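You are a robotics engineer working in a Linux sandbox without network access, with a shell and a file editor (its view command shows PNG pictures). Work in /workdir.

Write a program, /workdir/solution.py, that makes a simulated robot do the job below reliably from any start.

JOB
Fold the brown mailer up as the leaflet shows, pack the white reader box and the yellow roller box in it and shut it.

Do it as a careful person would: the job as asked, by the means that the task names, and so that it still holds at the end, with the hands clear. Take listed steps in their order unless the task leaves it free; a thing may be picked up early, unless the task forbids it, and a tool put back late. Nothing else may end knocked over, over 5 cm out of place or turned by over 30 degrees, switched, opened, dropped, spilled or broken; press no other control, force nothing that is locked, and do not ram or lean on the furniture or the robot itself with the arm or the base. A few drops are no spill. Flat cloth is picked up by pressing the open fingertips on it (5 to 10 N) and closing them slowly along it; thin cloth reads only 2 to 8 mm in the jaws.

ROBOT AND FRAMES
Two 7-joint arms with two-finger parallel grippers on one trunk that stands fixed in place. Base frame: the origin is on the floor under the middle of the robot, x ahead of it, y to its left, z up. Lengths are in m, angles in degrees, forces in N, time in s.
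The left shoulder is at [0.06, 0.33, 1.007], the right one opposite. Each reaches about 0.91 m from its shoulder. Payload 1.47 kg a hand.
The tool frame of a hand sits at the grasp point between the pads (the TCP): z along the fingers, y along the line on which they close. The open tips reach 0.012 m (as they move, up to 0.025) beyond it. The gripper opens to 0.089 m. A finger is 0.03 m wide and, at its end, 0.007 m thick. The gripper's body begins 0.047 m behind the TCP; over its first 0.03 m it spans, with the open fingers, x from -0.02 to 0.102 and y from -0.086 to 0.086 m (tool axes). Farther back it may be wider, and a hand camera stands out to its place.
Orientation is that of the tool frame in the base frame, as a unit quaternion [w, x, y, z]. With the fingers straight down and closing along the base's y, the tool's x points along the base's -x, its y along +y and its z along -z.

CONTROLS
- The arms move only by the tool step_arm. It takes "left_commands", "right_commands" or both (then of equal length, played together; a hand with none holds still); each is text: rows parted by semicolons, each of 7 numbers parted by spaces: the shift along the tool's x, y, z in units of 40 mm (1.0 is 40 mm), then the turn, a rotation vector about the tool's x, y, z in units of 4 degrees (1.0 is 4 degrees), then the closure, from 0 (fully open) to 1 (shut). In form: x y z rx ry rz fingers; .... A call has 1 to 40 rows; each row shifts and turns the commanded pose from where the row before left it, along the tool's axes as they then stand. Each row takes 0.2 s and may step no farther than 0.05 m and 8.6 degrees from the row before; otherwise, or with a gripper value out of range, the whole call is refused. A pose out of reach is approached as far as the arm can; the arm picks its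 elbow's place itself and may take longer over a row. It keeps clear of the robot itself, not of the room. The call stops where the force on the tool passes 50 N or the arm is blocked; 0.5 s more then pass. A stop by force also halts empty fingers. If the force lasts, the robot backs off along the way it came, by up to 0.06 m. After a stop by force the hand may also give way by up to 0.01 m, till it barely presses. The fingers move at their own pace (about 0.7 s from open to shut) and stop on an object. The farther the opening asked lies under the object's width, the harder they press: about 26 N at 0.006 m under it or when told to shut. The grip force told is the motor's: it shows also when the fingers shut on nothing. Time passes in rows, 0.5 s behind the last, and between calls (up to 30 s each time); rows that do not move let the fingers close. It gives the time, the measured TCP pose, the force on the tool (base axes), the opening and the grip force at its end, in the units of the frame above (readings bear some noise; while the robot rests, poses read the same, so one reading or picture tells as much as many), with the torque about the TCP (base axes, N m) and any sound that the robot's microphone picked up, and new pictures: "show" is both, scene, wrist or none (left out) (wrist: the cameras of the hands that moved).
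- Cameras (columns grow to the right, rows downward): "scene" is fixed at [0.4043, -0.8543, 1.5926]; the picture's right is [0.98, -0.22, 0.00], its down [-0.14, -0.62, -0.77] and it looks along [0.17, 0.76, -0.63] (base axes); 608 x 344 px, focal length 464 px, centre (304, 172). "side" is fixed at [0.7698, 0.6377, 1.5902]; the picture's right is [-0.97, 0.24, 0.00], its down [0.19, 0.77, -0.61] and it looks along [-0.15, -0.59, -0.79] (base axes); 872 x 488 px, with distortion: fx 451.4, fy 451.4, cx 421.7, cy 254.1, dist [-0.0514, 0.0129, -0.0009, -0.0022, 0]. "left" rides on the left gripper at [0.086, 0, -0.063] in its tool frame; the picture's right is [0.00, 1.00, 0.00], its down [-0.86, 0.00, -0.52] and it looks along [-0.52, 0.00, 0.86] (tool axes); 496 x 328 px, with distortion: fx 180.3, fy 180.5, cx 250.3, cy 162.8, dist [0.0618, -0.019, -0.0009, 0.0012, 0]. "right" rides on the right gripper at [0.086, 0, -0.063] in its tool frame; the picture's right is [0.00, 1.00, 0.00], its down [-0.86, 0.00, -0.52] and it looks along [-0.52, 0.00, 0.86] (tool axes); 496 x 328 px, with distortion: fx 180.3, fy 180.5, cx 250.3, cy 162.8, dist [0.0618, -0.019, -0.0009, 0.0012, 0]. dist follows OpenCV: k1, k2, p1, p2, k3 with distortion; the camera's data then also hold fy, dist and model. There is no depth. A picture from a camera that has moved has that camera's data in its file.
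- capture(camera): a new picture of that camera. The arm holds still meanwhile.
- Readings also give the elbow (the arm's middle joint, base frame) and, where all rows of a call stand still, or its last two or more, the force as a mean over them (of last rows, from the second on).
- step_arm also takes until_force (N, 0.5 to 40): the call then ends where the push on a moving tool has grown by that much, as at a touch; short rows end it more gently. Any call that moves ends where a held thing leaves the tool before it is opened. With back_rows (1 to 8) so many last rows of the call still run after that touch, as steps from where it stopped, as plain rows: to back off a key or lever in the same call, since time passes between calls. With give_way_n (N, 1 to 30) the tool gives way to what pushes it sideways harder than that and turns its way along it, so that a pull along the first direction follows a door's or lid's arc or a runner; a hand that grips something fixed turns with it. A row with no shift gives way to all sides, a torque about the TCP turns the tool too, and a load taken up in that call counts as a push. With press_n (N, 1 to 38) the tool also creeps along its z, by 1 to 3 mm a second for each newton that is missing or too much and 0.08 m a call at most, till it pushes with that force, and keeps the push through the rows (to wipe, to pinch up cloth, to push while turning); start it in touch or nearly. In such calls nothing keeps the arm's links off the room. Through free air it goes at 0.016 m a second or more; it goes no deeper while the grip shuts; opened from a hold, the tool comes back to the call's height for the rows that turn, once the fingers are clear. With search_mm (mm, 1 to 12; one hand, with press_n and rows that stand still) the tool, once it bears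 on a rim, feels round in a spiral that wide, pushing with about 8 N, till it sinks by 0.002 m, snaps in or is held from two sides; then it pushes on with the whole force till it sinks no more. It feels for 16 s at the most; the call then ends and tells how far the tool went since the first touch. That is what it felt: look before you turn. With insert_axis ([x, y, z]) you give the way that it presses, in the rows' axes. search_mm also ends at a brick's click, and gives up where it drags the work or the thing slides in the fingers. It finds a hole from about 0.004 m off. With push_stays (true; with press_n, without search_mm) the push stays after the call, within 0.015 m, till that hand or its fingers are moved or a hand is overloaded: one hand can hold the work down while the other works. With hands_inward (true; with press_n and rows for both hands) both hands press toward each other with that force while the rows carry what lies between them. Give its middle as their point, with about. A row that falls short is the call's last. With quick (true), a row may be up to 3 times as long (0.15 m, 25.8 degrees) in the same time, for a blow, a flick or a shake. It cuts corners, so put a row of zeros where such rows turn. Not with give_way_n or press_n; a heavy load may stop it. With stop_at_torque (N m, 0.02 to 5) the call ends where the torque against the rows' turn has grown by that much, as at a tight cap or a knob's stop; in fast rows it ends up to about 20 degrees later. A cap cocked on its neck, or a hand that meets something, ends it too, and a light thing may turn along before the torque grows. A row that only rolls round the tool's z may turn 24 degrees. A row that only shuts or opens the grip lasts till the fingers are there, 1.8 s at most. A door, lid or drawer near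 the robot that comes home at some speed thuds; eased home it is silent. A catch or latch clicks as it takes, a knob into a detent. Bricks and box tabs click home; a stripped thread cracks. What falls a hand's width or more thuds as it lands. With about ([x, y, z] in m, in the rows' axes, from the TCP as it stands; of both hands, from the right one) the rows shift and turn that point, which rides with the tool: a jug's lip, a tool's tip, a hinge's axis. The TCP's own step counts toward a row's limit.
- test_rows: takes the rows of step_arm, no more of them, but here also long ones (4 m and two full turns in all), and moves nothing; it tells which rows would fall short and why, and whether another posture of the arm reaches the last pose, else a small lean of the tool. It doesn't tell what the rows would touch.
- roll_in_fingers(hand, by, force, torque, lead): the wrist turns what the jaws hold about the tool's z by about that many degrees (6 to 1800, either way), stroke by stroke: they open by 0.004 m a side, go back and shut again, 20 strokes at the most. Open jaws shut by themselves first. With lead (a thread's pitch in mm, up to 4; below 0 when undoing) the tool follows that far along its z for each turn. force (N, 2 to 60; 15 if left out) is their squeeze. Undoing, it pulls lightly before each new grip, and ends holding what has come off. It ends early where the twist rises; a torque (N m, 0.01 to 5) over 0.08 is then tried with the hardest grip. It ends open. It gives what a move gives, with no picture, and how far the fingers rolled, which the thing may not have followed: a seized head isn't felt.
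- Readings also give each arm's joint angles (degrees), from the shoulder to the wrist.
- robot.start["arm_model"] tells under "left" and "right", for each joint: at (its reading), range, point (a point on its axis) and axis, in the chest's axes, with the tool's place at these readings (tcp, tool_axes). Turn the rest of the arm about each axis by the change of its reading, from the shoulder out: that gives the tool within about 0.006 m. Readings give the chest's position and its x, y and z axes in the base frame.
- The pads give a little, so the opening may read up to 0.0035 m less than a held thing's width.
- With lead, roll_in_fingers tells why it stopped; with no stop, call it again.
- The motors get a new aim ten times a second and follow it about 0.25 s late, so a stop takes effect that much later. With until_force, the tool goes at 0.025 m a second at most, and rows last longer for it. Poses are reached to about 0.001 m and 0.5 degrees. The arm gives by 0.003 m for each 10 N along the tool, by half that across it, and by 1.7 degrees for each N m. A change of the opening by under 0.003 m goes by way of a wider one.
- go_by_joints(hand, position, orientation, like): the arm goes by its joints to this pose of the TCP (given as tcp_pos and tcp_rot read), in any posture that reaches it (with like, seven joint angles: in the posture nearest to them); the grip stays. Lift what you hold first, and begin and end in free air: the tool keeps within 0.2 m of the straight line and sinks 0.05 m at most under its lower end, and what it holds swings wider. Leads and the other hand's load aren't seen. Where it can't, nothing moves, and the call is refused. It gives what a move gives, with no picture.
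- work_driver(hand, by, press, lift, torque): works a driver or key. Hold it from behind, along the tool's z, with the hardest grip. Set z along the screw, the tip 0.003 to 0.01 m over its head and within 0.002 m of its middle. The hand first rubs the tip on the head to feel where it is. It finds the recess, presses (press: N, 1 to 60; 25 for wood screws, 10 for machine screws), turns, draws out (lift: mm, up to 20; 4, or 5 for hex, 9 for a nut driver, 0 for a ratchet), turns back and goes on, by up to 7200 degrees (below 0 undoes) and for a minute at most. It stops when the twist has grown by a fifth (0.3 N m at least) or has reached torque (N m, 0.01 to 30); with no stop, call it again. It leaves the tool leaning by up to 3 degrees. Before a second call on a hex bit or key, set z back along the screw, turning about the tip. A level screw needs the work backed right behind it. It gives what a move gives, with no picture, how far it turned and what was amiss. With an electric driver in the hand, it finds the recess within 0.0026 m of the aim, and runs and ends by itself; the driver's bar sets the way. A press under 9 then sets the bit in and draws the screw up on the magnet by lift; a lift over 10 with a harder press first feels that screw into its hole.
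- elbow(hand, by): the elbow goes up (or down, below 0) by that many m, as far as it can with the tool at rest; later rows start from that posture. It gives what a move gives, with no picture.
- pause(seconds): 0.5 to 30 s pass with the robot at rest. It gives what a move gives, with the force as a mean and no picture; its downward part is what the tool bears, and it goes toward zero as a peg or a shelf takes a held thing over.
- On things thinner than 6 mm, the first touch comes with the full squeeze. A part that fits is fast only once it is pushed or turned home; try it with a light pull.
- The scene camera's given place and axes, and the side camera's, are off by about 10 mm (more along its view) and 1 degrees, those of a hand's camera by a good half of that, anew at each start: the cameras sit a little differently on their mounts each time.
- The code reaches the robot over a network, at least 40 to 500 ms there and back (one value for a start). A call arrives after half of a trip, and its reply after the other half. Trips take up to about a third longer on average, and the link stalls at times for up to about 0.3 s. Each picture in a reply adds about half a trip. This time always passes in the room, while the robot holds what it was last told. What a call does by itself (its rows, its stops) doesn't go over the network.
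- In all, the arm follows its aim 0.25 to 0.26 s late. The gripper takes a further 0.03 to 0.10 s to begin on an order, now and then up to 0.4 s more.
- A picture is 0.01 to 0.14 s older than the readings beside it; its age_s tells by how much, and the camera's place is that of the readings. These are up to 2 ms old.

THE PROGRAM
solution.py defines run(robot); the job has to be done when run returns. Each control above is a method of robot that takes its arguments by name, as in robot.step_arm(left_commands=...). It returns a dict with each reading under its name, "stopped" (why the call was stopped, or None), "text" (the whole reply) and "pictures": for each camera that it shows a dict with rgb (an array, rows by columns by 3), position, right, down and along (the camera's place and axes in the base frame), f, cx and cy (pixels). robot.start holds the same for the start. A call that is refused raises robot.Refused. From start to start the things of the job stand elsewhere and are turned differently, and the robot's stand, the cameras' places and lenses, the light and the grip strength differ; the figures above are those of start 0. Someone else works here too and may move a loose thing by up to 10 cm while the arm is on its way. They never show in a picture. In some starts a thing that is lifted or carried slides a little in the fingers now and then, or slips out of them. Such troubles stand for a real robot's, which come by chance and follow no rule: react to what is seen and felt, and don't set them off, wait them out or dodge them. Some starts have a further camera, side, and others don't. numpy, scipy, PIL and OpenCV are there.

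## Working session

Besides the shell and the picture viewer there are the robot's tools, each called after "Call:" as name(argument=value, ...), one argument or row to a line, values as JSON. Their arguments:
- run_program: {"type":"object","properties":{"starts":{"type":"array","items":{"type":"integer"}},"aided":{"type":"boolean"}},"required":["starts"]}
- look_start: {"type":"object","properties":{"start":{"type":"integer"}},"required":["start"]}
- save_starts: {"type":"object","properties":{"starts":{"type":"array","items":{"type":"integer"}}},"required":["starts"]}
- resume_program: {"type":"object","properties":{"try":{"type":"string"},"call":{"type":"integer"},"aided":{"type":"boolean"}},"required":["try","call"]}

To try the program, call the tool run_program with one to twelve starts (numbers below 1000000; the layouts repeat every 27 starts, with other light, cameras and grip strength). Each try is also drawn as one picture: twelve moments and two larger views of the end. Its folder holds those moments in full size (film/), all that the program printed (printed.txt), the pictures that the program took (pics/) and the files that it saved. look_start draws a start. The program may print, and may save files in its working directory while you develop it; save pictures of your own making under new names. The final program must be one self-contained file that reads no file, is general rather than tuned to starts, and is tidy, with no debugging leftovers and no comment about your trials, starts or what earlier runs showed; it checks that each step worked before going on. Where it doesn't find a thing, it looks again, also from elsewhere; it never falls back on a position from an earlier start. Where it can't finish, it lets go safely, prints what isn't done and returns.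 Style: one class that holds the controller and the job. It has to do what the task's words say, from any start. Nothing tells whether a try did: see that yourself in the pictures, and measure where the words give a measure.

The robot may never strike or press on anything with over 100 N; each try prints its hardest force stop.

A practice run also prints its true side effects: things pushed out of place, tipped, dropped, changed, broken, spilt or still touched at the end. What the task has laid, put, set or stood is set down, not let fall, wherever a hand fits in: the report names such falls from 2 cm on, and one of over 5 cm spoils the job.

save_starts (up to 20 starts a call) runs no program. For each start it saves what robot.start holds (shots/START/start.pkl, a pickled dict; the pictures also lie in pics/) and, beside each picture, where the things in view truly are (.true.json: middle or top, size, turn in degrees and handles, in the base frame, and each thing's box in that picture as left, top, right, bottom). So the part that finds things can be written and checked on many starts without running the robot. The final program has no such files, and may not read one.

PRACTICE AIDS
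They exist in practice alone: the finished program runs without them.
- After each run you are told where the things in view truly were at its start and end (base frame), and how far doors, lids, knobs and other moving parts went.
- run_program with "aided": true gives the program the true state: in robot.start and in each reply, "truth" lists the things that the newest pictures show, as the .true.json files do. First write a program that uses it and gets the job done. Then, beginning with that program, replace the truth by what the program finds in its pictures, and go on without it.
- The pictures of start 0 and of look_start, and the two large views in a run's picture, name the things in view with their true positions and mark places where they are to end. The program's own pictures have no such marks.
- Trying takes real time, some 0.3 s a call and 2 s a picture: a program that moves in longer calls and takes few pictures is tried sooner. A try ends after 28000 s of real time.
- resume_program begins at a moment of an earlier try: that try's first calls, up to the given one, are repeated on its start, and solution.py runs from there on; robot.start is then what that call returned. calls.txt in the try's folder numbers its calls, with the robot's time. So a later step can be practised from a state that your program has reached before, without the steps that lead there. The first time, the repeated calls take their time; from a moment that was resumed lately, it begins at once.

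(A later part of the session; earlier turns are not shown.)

View /workdir/v/b.png

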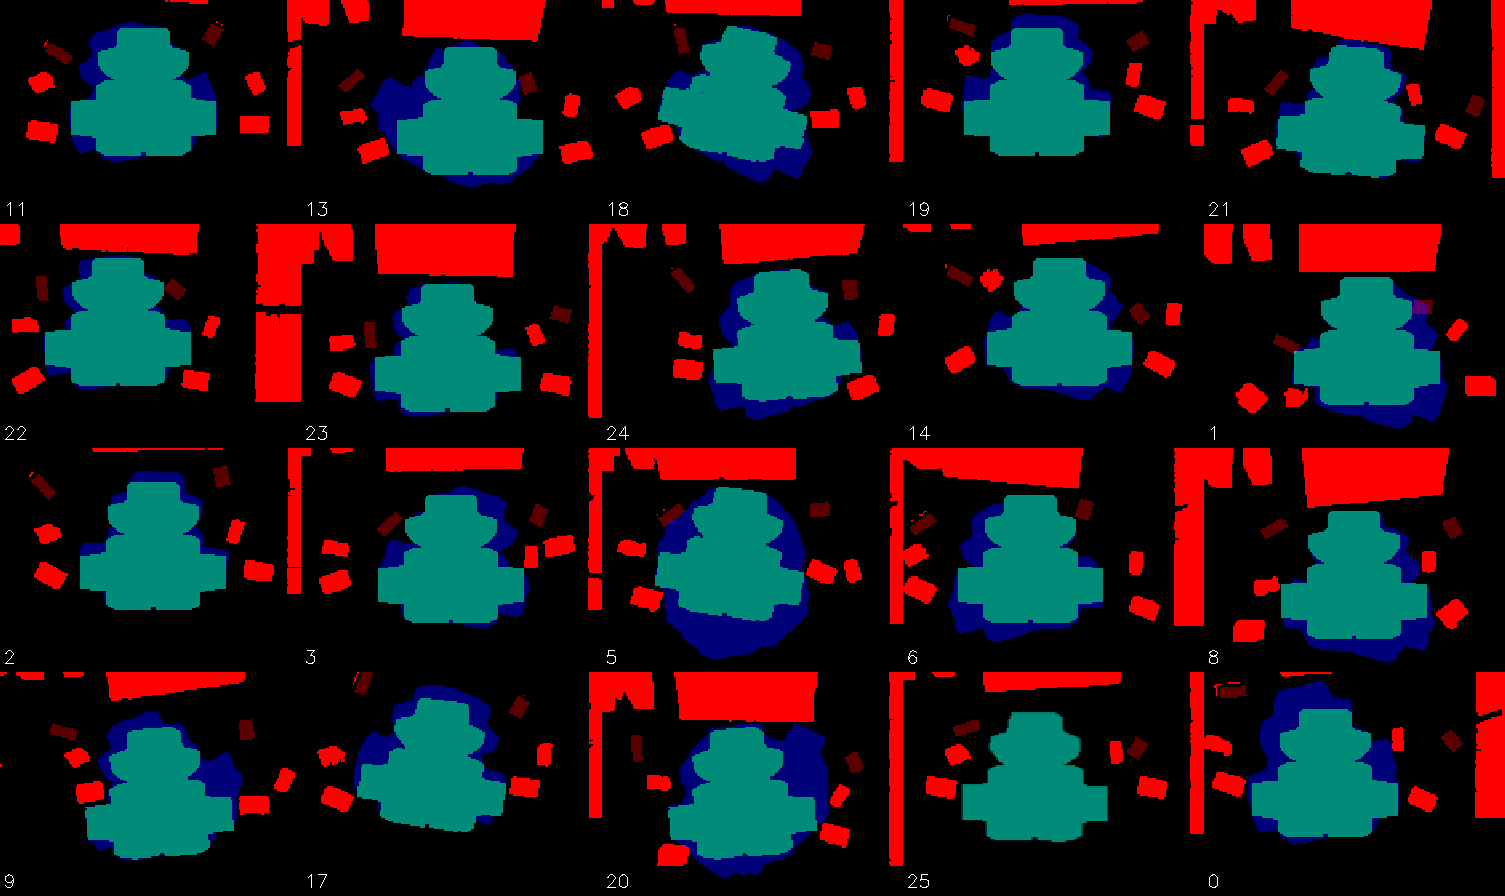

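```bash
cd /workdir && ls && wc -l src/*.py && awk 'length>120 {print FILENAME": "FNR": "length}' src/*.py
```

```text
__pycache__
build.py
bx.py
cal.py
col.py
dev.py
dev_tail.py
ev.py
exp1.py
full.py
geo.py
handview.py
kin.py
layouts.py
lg.py
lk.py
log.txt
m.py
m2.py
m3.py
m4.py
mock.py
mont.py
off.py
old_steps.py
ov.py
pics
raw.txt
rolls.py
rt.py
runs
shots
solution.py
src
start0
steps.py
steps_041.py
sv.py
t1.py
util.py
v
  130 src/00_head.py
   47 src/05_model.py
  230 src/10_motion.py
  207 src/20_vision.py
  136 src/30_search.py
  131 src/40_slide.py
  434 src/50_fold.py
  169 src/60_pack.py
  106 src/70_shut.py
   56 src/90_run.py
 1646 total
src/00_head.py: 38: 124
src/10_motion.py: 182: 123
src/30_search.py: 105: 121
src/50_fold.py: 149: 124
src/50_fold.py: 176: 124
src/50_fold.py: 177: 121
src/50_fold.py: 243: 121
src/50_fold.py: 259: 123
src/50_fold.py: 369: 127
src/50_fold.py: 372: 124
src/60_pack.py: 15: 121
src/60_pack.py: 86: 126
src/60_pack.py: 134: 124
src/70_shut.py: 79: 124
src/70_shut.py: 86: 126
src/70_shut.py: 90: 122
src/70_shut.py: 95: 122
src/70_shut.py: 96: 126
src/70_shut.py: 98: 124
```

```bash
cd /workdir && cat build.py
```

```text
import glob,sys
def build(extra=''):
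    open('/workdir/solution.py','w').write(''.join(open(f).read() for f in sorted(glob.glob('/workdir/src/*.py')))+extra)
if __name__=='__main__':
    a=sys.argv[1:]   # LAST TROUBLES [RESUME]
    build(open('/workdir/dev_tail.py').read()+'CHEAT=%r;LAST=%s;TROUBLES=%s;RESUME=%r\n'%(a[0].endswith('c'),a[0].rstrip('c'),a[1],a[2] if len(a)>2 else None) if a else '')
```

```bash
cd /workdir && cat src/00_head.py src/05_model.py src/10_motion.py
```

```text
"""Fold a roll-end mailer, pack the reader box and the roller box in it and shut it.

Lengths are in mm and angles in degrees. The mailer's frame has its origin on the bench under the
middle of the base panel, u to the right, v toward the lid and z up. A waypoint is a tuple of the
TCP's position, the tool's axes (both in the robot's frame) and the closure of the jaws.
"""
import re

import cv2
import numpy as np
from scipy import ndimage, sparse
from scipy.sparse.csgraph import dijkstra
from scipy.spatial.transform import Rotation

BENCH = 740.0
BENCH_COLOUR = (58, 120, 133)
CARD = 3.0
JAWS = 88.9
AREA = ((120, 1000), (-620, 620))  # the part of the bench that is searched, in x and y
ARM_STIFFNESS = 2.4  # N per mm
ARM_SHOVE = 0.23  # mm per N that a hand which presses down strays away from its shoulder
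RIGHT, LEFT = 1, -1
HAND = {RIGHT: 'right', LEFT: 'left'}

# Creases of the blank, and the heights and lengths that follow from them.
SIDE_U, WALL_V, HINGE_Z = 98.3, 56.5, 1.2
OUTER, TOP, STRIP = 61.0, 6.9, 128.0
LID_Z, LID, WING_U, EAR_U = 62.0, 109.7, 86.6, 95.0
RIM_U, RIM_Z = 95.0, 63.5
RESTS = {'front wall': 74, 'back wall': 65, 'ear': 76, 'outer wall': 42}  # how far up they stay by themselves
EAR_GAIN = 1.1  # degrees that a wall rises for each mm that the tip of its ear goes down
LANDED = 5.4  # height of the fingertips on the ears when they stand on the base
NOTCH = (131.0, 129.0)  # where a finger fits loosely between a back ear and a wing
FARTHEST_WRIST = {RIGHT: (270, 228), LEFT: (-30, 176)}  # u and v of each wrist when its arm is most stretched
EASY_REACH = 680.0  # level distance from a shoulder to its wrist

# Outlines beside the blank over which the fingers pass low while they fold it.
ELBOW_ROOM = (((-255, -35), (255, -35), (255, 15), (-255, 15)), ((-90, 200), (125, 200), (125, 250), (90, 292), (-90, 292)),
              ((-165, -125), (165, -125), (165, 105), (-165, 105)))

# The things to pack: the colour of each, the share of it that the label leaves, how well a find must match
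# (2 is perfect), its size, and its place in the mailer along u.
GOODS = {
    'white reader box': dict(colour='white', share=0.85, match=1.55, size=(56, 40, 18), u=27),
    'yellow roller box': dict(colour='yellow', share=0.2, match=1.33, size=(78, 30, 18), u=-26),
}

# Ways to take a box, the best first: the wrist's lean toward the camera, its tilt across, and the jaws' skew.
# Only a hand that leans toward its camera fits under the raised lid.
GRASPS = ([(lean, tilt, skew) for skew in (0, 15, -15) for tilt in (0, 12, -12) for lean in (12, 20)]
          + [(lean, tilt, 0) for tilt in (0, 12, -12) for lean in (0, -15, -30)])

# Spheres that enclose a hand behind its fingers: middle in tool axes, and radius.
HAND_SPHERES = np.array([[90, 0, -78, 28], [0, 0, -100, 60], [0, 52, -50, 22], [0, -52, -50, 22], [0, 0, -200, 48]])
NARROW = (15, 0, 0)  # the narrow side of the fingertips, in tool axes

# Corners of the shut fingertips in tool axes, from the middle of their end.
FINGER_CORNERS = np.array([[x, side * y, -h] for x in (-15, 15) for side in (-1, 1)
                           for y, h in ((4.6, 0), (11.5, 7.5))])


def sind(angle):
    return np.sin(np.radians(angle))


def cosd(angle):
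    return np.cos(np.radians(angle))


def heading(angle):
    return np.array([cosd(angle), sind(angle)])


def wrap(angle, period=360):
    return (angle + period / 2) % period - period / 2


def rotation(axis, angle):
    """Matrix that turns about a unit axis."""
    x, y, z = axis
    cross = np.array([[0, -z, y], [z, 0, -x], [-y, x, 0]])
    return np.eye(3) + sind(angle) * cross + (1 - cosd(angle)) * cross @ cross


def yawed(angle):
    return rotation((0, 0, 1), angle)


def blend(first, second, share):
    """Axes part of the way from the first to the second."""
    return first @ Rotation.from_rotvec(share * Rotation.from_matrix(first.T @ second).as_rotvec()).as_matrix()


def downward(camera, lean=0, toward=0):
    """Tool axes with the fingers down, the camera on one bearing and the wrist leaning toward another."""
    return yawed(toward) @ rotation((0, 1, 0), lean) @ yawed(camera - toward) @ np.diag([1., -1, -1])


def sideways(wrist, camera):
    """Tool axes with the wrist in one direction from the fingers and the camera nearest to another."""
    z = -np.array(wrist, float) / np.linalg.norm(wrist)
    x = np.array(camera, float) - z * (z @ camera)
    x /= np.linalg.norm(x)
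    return np.column_stack([x, np.cross(z, x), z])


def tip_reach(closure):
    """How far the fingertips stand out beyond the TCP."""
    return np.sqrt(55 ** 2 - (JAWS * (1 - closure) / 2 - 9) ** 2) - 30.04


def closure_for(width):
    return 1 - width / JAWS


def touching(point, push, axes):
    """Place of the shut fingertips at which they just reach a card's face at the point."""
    push = np.array(push, float) / np.linalg.norm(push)
    return np.array(point, float) - push * (CARD / 2 + (FINGER_CORNERS @ axes.T @ push).max())


def swung(angle, radius):
    """Distance out from its crease and height of a point on the outer face of a raised wall."""
    return radius * cosd(angle) + 1.3 * sind(angle), HINGE_Z + radius * sind(angle) - 1.3 * cosd(angle)


def on_lid(angle, u, length, inward=0.0):
    """Point of the lid, tipped forward from upright by the angle: so far from its crease and off its middle plane."""
    return np.array([u, WALL_V - length * sind(angle) - inward * cosd(angle),
                     LID_Z + length * cosd(angle) - inward * sind(angle)])


def blank_panels():
    """Each panel of the flat blank: its parent, a point of its crease, the way out from it, and its outline.

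    The base has no parent; its angle tells how far it has tipped up about the back crease."""
    def both(half):
        return half + [(-u, v) for u, v in reversed(half)]

    panels = {
        'base': (None, (0, WALL_V), (0, -1), both([(SIDE_U, -WALL_V), (SIDE_U, WALL_V)])),
        'front wall': ('base', (0, -WALL_V), (0, -1), both(
            [(EAR_U, -WALL_V), (EAR_U, -116.7), (11, -116.7), (9.5, -111.2), (5.5, -107.2)])),
        'back wall': ('base', (0, WALL_V), (0, 1), both([(EAR_U, WALL_V), (EAR_U, 117.3)])),
        'lid': ('back wall', (0, 117.3), (0, 1), both([(WING_U, 117.3), (WING_U, 227)])),
        'tuck flap': ('lid', (0, 227), (0, 1), both([(82, 227), (82, 259), (79, 270), (71, 278), (60, 281)])),
    }
    ear = [(EAR_U, 59.5), (147, 59.5), (147, 99), (122, 114), (EAR_U, 115)]
    wing = [(WING_U, 121), (110, 131), (128, 148), (139, 167), (139, 203), (WING_U, 221)]
    inner = [(166.2, 53.5), (224.5, 51), (224.5, 41), (227, 40), (227, 20), (224.5, 19)]
    for side, hand in HAND.items():
        half = {
            'front ear': ('front wall', EAR_U, [(u, -v) for u, v in ear]),
            'back ear': ('back wall', EAR_U, ear),
            'lid wing': ('lid', WING_U, wing),
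            'outer wall': ('base', SIDE_U, [(SIDE_U, -57.5), (159.3, -57.5), (159.3, 57.5), (SIDE_U, 57.5)]),
            'wall top': (hand + ' outer wall', 159.3, [(159.3, -57.5), (166.2, -53.5), (166.2, 53.5), (159.3, 57.5)]),
            'inner wall': (hand + ' wall top', 166.2, inner + [(u, -v) for u, v in reversed(inner)]),
        }
        for name, (parent, crease, outline) in half.items():
            panels[hand + ' ' + name] = (parent, (side * crease, 0), (side, 0), [(side * u, v) for u, v in outline])
    return panels


def rim_points(outline, spacing=4):
    """Points along a closed outline in the card's middle plane, and the outline's direction at each."""
    points, tangents = [], []
    for start, end in zip(np.array(outline, float), np.roll(outline, -1, axis=0)):
        length = np.linalg.norm(end - start)
        count = int(np.ceil(length / spacing))
        points += [start + (end - start) * (index + 0.5) / count for index in range(count)]
        tangents += [(end - start) / length] * count
    return np.c_[points, np.full(len(points), CARD / 2)], np.c_[tangents, np.zeros(len(points))]


PANELS = blank_panels()
RIMS = {name: rim_points(panel[3]) for name, panel in PANELS.items()}


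class MailerJob:
    """Controller of both arms and the steps of the job. A step that goes wrong raises RuntimeError."""

    def __init__(self, robot):
        self.robot = robot
        self.reading = robot.start
        self.arms = robot.start['arm_model']
        self.chest = np.array(robot.start['chest position']) * 1000
        self.aim = {side: self.pose(side) for side in HAND}
        self.unsure = {side: False for side in HAND}
        self.closure = {side: 0.0 for side in HAND}
        self.mount = {hand: np.zeros(6) for hand in HAND.values()}
        self.casts = {hand: [] for hand in HAND.values()}
        self.holds = {side: None for side in HAND}
        self.clicks = 0
        self.angle = {name: 0.0 for name in PANELS}
        self.boxes = {name: None for name in GOODS}
        self.blocked = self.reserved = np.zeros(self.bench_grid(5).shape[:2], bool)
        self.set_frame((450, 0), -90)

    # ---------------------------------------------------------------- frames and readings

    def set_frame(self, middle, yaw):
        self.origin = np.array([middle[0], middle[1], BENCH])
        self.yaw = yaw
        self.axes = yawed(yaw)

    def pose(self, side):
        w, x, y, z = self.reading[HAND[side] + '_tcp_rot']
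        return np.array(self.reading[HAND[side] + '_tcp_pos']) * 1000, Rotation.from_quat([x, y, z, w]).as_matrix()

    def opening(self, side):
        return self.reading[HAND[side] + '_opening'] * 1000

    def force(self, side):
        return self.axes.T @ self.reading[HAND[side] + '_force']

    def tip(self, side, offset=(0, 0, 0)):
        """Measured place of the fingertips in the mailer's frame."""
        position, axes = self.pose(side)
        reach = tip_reach(closure_for(self.opening(side)))
        return self.axes.T @ (position + axes @ (np.array(offset) + [0, 0, reach]) - self.origin)

    def at(self, point, axes, closure=1, offset=(0, 0, 0), side=RIGHT, place=None):
        """Waypoint that puts the fingertips, plus an offset in tool axes, at a point of the mailer's frame.

        With side LEFT everything is mirrored, so that one description serves both halves.
        With a place (x, y and yaw) the mailer is thought to lie there."""
        x, y, yaw = (*self.origin[:2], self.yaw) if place is None else place
        frame, flip = yawed(yaw) @ np.diag([side, 1, 1]), np.diag([1, side, 1])
        axes = frame @ axes @ flip
        reach = flip @ offset + [0, 0, tip_reach(closure)]
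        return (x, y, BENCH) + frame @ point - axes @ reach, axes, closure

    def here(self, side, shift=(0, 0, 0), closure=None):
        """The hand's present aim, shifted in the mailer's frame."""
        position, axes = self.aim[side]
        return position + self.axes @ shift, axes, self.closure[side] if closure is None else closure

    def shifted(self, waypoint, shift):
        return waypoint[0] + self.axes @ shift, waypoint[1], waypoint[2]

    def turned(self, waypoint, point, axis, angle):
        """The waypoint turned about a line of the mailer's frame."""
        turn = rotation(self.axes @ axis, angle)
        pivot = self.origin + self.axes @ point
        return pivot + turn @ (waypoint[0] - pivot), turn @ waypoint[1], waypoint[2]

    # ---------------------------------------------------------------- arm model

    def chain(self, side, joints):
        """TCP, tool axes, and a point and the direction of each joint's axis."""
        arm = self.arms[HAND[side]]
        turn, shift, points, directions = np.eye(3), np.zeros(3), [], []
        for point, axis, rest, joint in zip(arm['point'], arm['axis'], arm['at'], joints):
            point, axis = np.array(point) * 1000 + self.chest, np.array(axis) / np.linalg.norm(axis)
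            points.append(turn @ point + shift)
            directions.append(turn @ axis)
            step = rotation(axis, joint - rest)
            shift, turn = shift + turn @ (point - step @ point), turn @ step
        tcp = turn @ (np.array(arm['tcp']) * 1000 + self.chest) + shift
        return tcp, turn @ np.array(arm['tool_axes']).T, np.array(points), np.array(directions)

    def shoulder(self, side):
        return np.array(self.arms[HAND[side]]['point'][0]) * 1000 + self.chest

    def outward(self, side):
        """Level direction from the shoulder to the hand."""
        way = (self.aim[side][0] - self.shoulder(side)) * (1, 1, 0)
        return way / np.linalg.norm(way)

    def posture(self, side, waypoint):
        """Joint angles for a waypoint with the elbow up and the wrist bent down, and by how much they miss it."""
        arm = self.arms[HAND[side]]
        low, high = np.array(arm['range']).T + [[3], [-3]]
        low[5] = 0
        toward = waypoint[0] - self.shoulder(side)
        bearing = np.sign(arm['axis'][0][2]) * np.degrees(np.arctan2(toward[1], toward[0]))
        best = None
        for roll in (0, -115, 115):
            joints = np.array([bearing, 25, 0, 90, 0, 55, roll], float)
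            for step in range(30):
                tcp, axes, points, directions = self.chain(side, joints)
                error = np.r_[waypoint[0] - tcp, 200 * Rotation.from_matrix(waypoint[1] @ axes.T).as_rotvec()]
                jacobian = np.vstack([np.cross(directions, tcp - points).T, 200 * directions.T])
                jacobian[:, 2] = 0
                change = np.degrees(np.linalg.solve(jacobian.T @ jacobian + 100 * np.eye(7), jacobian.T @ error))
                joints = np.clip(joints + change * min(1, 25 / (np.abs(change).max() + 1e-9)), low, high)
                if np.abs(change).max() < 0.02:
                    break
            miss = np.linalg.norm(error)
            if best is None or miss < best[1]:
                best = joints, miss
            if miss < 0.5:
                break
        return best

    # ---------------------------------------------------------------- motion

    def note(self, reading):
        self.reading = reading
        self.clicks += sum(line.count('click') for line in reading['text'].split('\n') if line.startswith('heard'))

    def rows(self, paths):
        """Rows of step_arm that take the hands through their waypoints in step, and the waypoint that each leads to."""
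        rows, goals = {side: [] for side in paths}, []
        now = {side: self.aim[side] for side in paths}
        for index in range(max(map(len, paths.values()))):
            goal = {side: path[min(index, len(path) - 1)] for side, path in paths.items()}
            shift = {side: goal[side][0] - now[side][0] for side in paths}
            turn = {side: Rotation.from_matrix(now[side][1].T @ goal[side][1]).as_rotvec(degrees=True)
                    for side in paths}
            count = 1
            for side in paths:
                rolls = np.linalg.norm(turn[side][:2]) < 1e-4 and np.linalg.norm(shift[side]) < 1e-4
                need = max(np.linalg.norm(shift[side]) / 40, np.linalg.norm(turn[side]) / (23.5 if rolls else 8.5))
                count = max(count, int(np.ceil(need - 1e-6)))
            for side in paths:
                axes = now[side][1]
                for _ in range(count):
                    row = [*(axes.T @ shift[side] / count / 40), *(turn[side] / count / 4), goal[side][2]]
                    rows[side].append(' '.join('%.5f' % number for number in row))
                    axes = axes @ Rotation.from_rotvec(turn[side] / count, degrees=True).as_matrix()
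            now = goal
            goals += [index] * count
        return rows, goals

    def move(self, paths, **options):
        """Run each hand through its list of waypoints. One on the way that is out of reach is passed over."""
        rows, goals = self.rows(paths)
        for first in range(0, len(goals), 40):
            commands = {HAND[side] + '_commands': ';'.join(lines[first:first + 40]) for side, lines in rows.items()}
            self.note(self.robot.step_arm(**commands, **options))
            stopped, short = self.reading['stopped'], re.search(r'out of reach\D*(\d+)', self.reading['text'])
            if stopped or short:
                break
        for side, path in paths.items():
            position, axes = self.pose(side)
            push = np.array(self.reading[HAND[side] + '_force'])
            self.closure[side] = path[-1][2]
            if stopped or short or 'press_n' in options:
                strain = push / ARM_STIFFNESS + ARM_SHOVE * push[2] * self.outward(side)
                self.aim[side], self.unsure[side] = (position - strain, axes), True
            elif self.unsure[side] and np.linalg.norm(push) < 2:
                self.aim[side], self.unsure[side] = (position, axes), False
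            else:
                self.aim[side] = path[-1][:2]
        if stopped and 'held thing left' in stopped:
            self.move({side: self.rest_of(side, path) for side, path in paths.items()}, **options)
        elif stopped and 'until_force' not in options:
            raise RuntimeError('the arm was stopped: ' + stopped)
        elif short and not stopped:
            following = goals[first + int(short.group(1)) - 1] + 1
            if following <= goals[-1]:
                self.move({side: path[following:] or path[-1:] for side, path in paths.items()}, **options)
            elif any(np.linalg.norm(path[-1][0] - self.aim[side][0]) > 35 for side, path in paths.items()):
                raise RuntimeError('the arm cannot reach far enough')

    def strokes(self, side, *paths):
        """Run a hand through several paths. It lags behind its aim, so it reaches a turning point only at a path's end."""
        for path in paths:
            self.move({side: path})

    def rest_of(self, side, path):
        """The part of a path that lies ahead of the hand."""
        distances = [np.linalg.norm(waypoint[0] - self.aim[side][0]) for waypoint in path]
        return path[int(np.argmin(distances)):]

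    def swing(self, side, waypoint):
        """Go to a waypoint in free air by the joints, which also unwinds the wrist."""
        x, y, z, w = Rotation.from_matrix(waypoint[1]).as_quat()
        try:
            self.note(self.robot.go_by_joints(hand=HAND[side], position=(waypoint[0] / 1000).tolist(),
                                              orientation=[float(w), float(x), float(y), float(z)],
                                              like=self.posture(side, waypoint)[0].tolist()))
        except self.robot.Refused as refusal:
            raise RuntimeError('the %s arm found no way: %s' % (HAND[side], refusal))
        self.aim[side], self.unsure[side] = self.pose(side), False
        if self.reading['stopped']:
            raise RuntimeError('the arm was stopped: ' + self.reading['stopped'])

    def push(self, side, newtons, direction, waypoints, **options):
        """Creep in a direction of the mailer's frame till the hand pushes with that force."""
        axis = self.aim[side][1].T @ self.axes @ direction
        self.move({side: waypoints}, press_n=newtons, insert_axis=axis.tolist(), **options)

    def press(self, side, newtons, rows=6, want=None):
        """Press down and stay so. A pressing arm also shoves away from its shoulder, which is made up for.

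        With want, the sideways force on the hand is then trimmed to that."""
        trim = -ARM_SHOVE * newtons * self.axes.T @ self.outward(side)
        if want is not None:
            trim[:2] -= 0.5 * np.array(want)
        shares = np.interp(range(rows), [1, rows - 3], [0, 1])
        self.push(side, newtons, (0, 0, -1), [self.here(side, trim * share) for share in shares], push_stays=True)
        for _ in range(0 if want is None else 2):
            excess = self.force(side)[:2] - want
            if np.linalg.norm(excess) < 5:
                break
            self.push(side, newtons, (0, 0, -1), [self.here(side, np.r_[0.45 * excess, 0])] * 3, push_stays=True)

    def settle(self, side, height, offset=(0, 0, 0)):
        """Bring the fingertips to a height more exactly than a plain move does."""
        for _ in range(3):
            error = height - self.tip(side, offset)[2]
            if abs(error) < 0.25:
                break
            self.move({side: [self.here(side, (0, 0, error))]})
```

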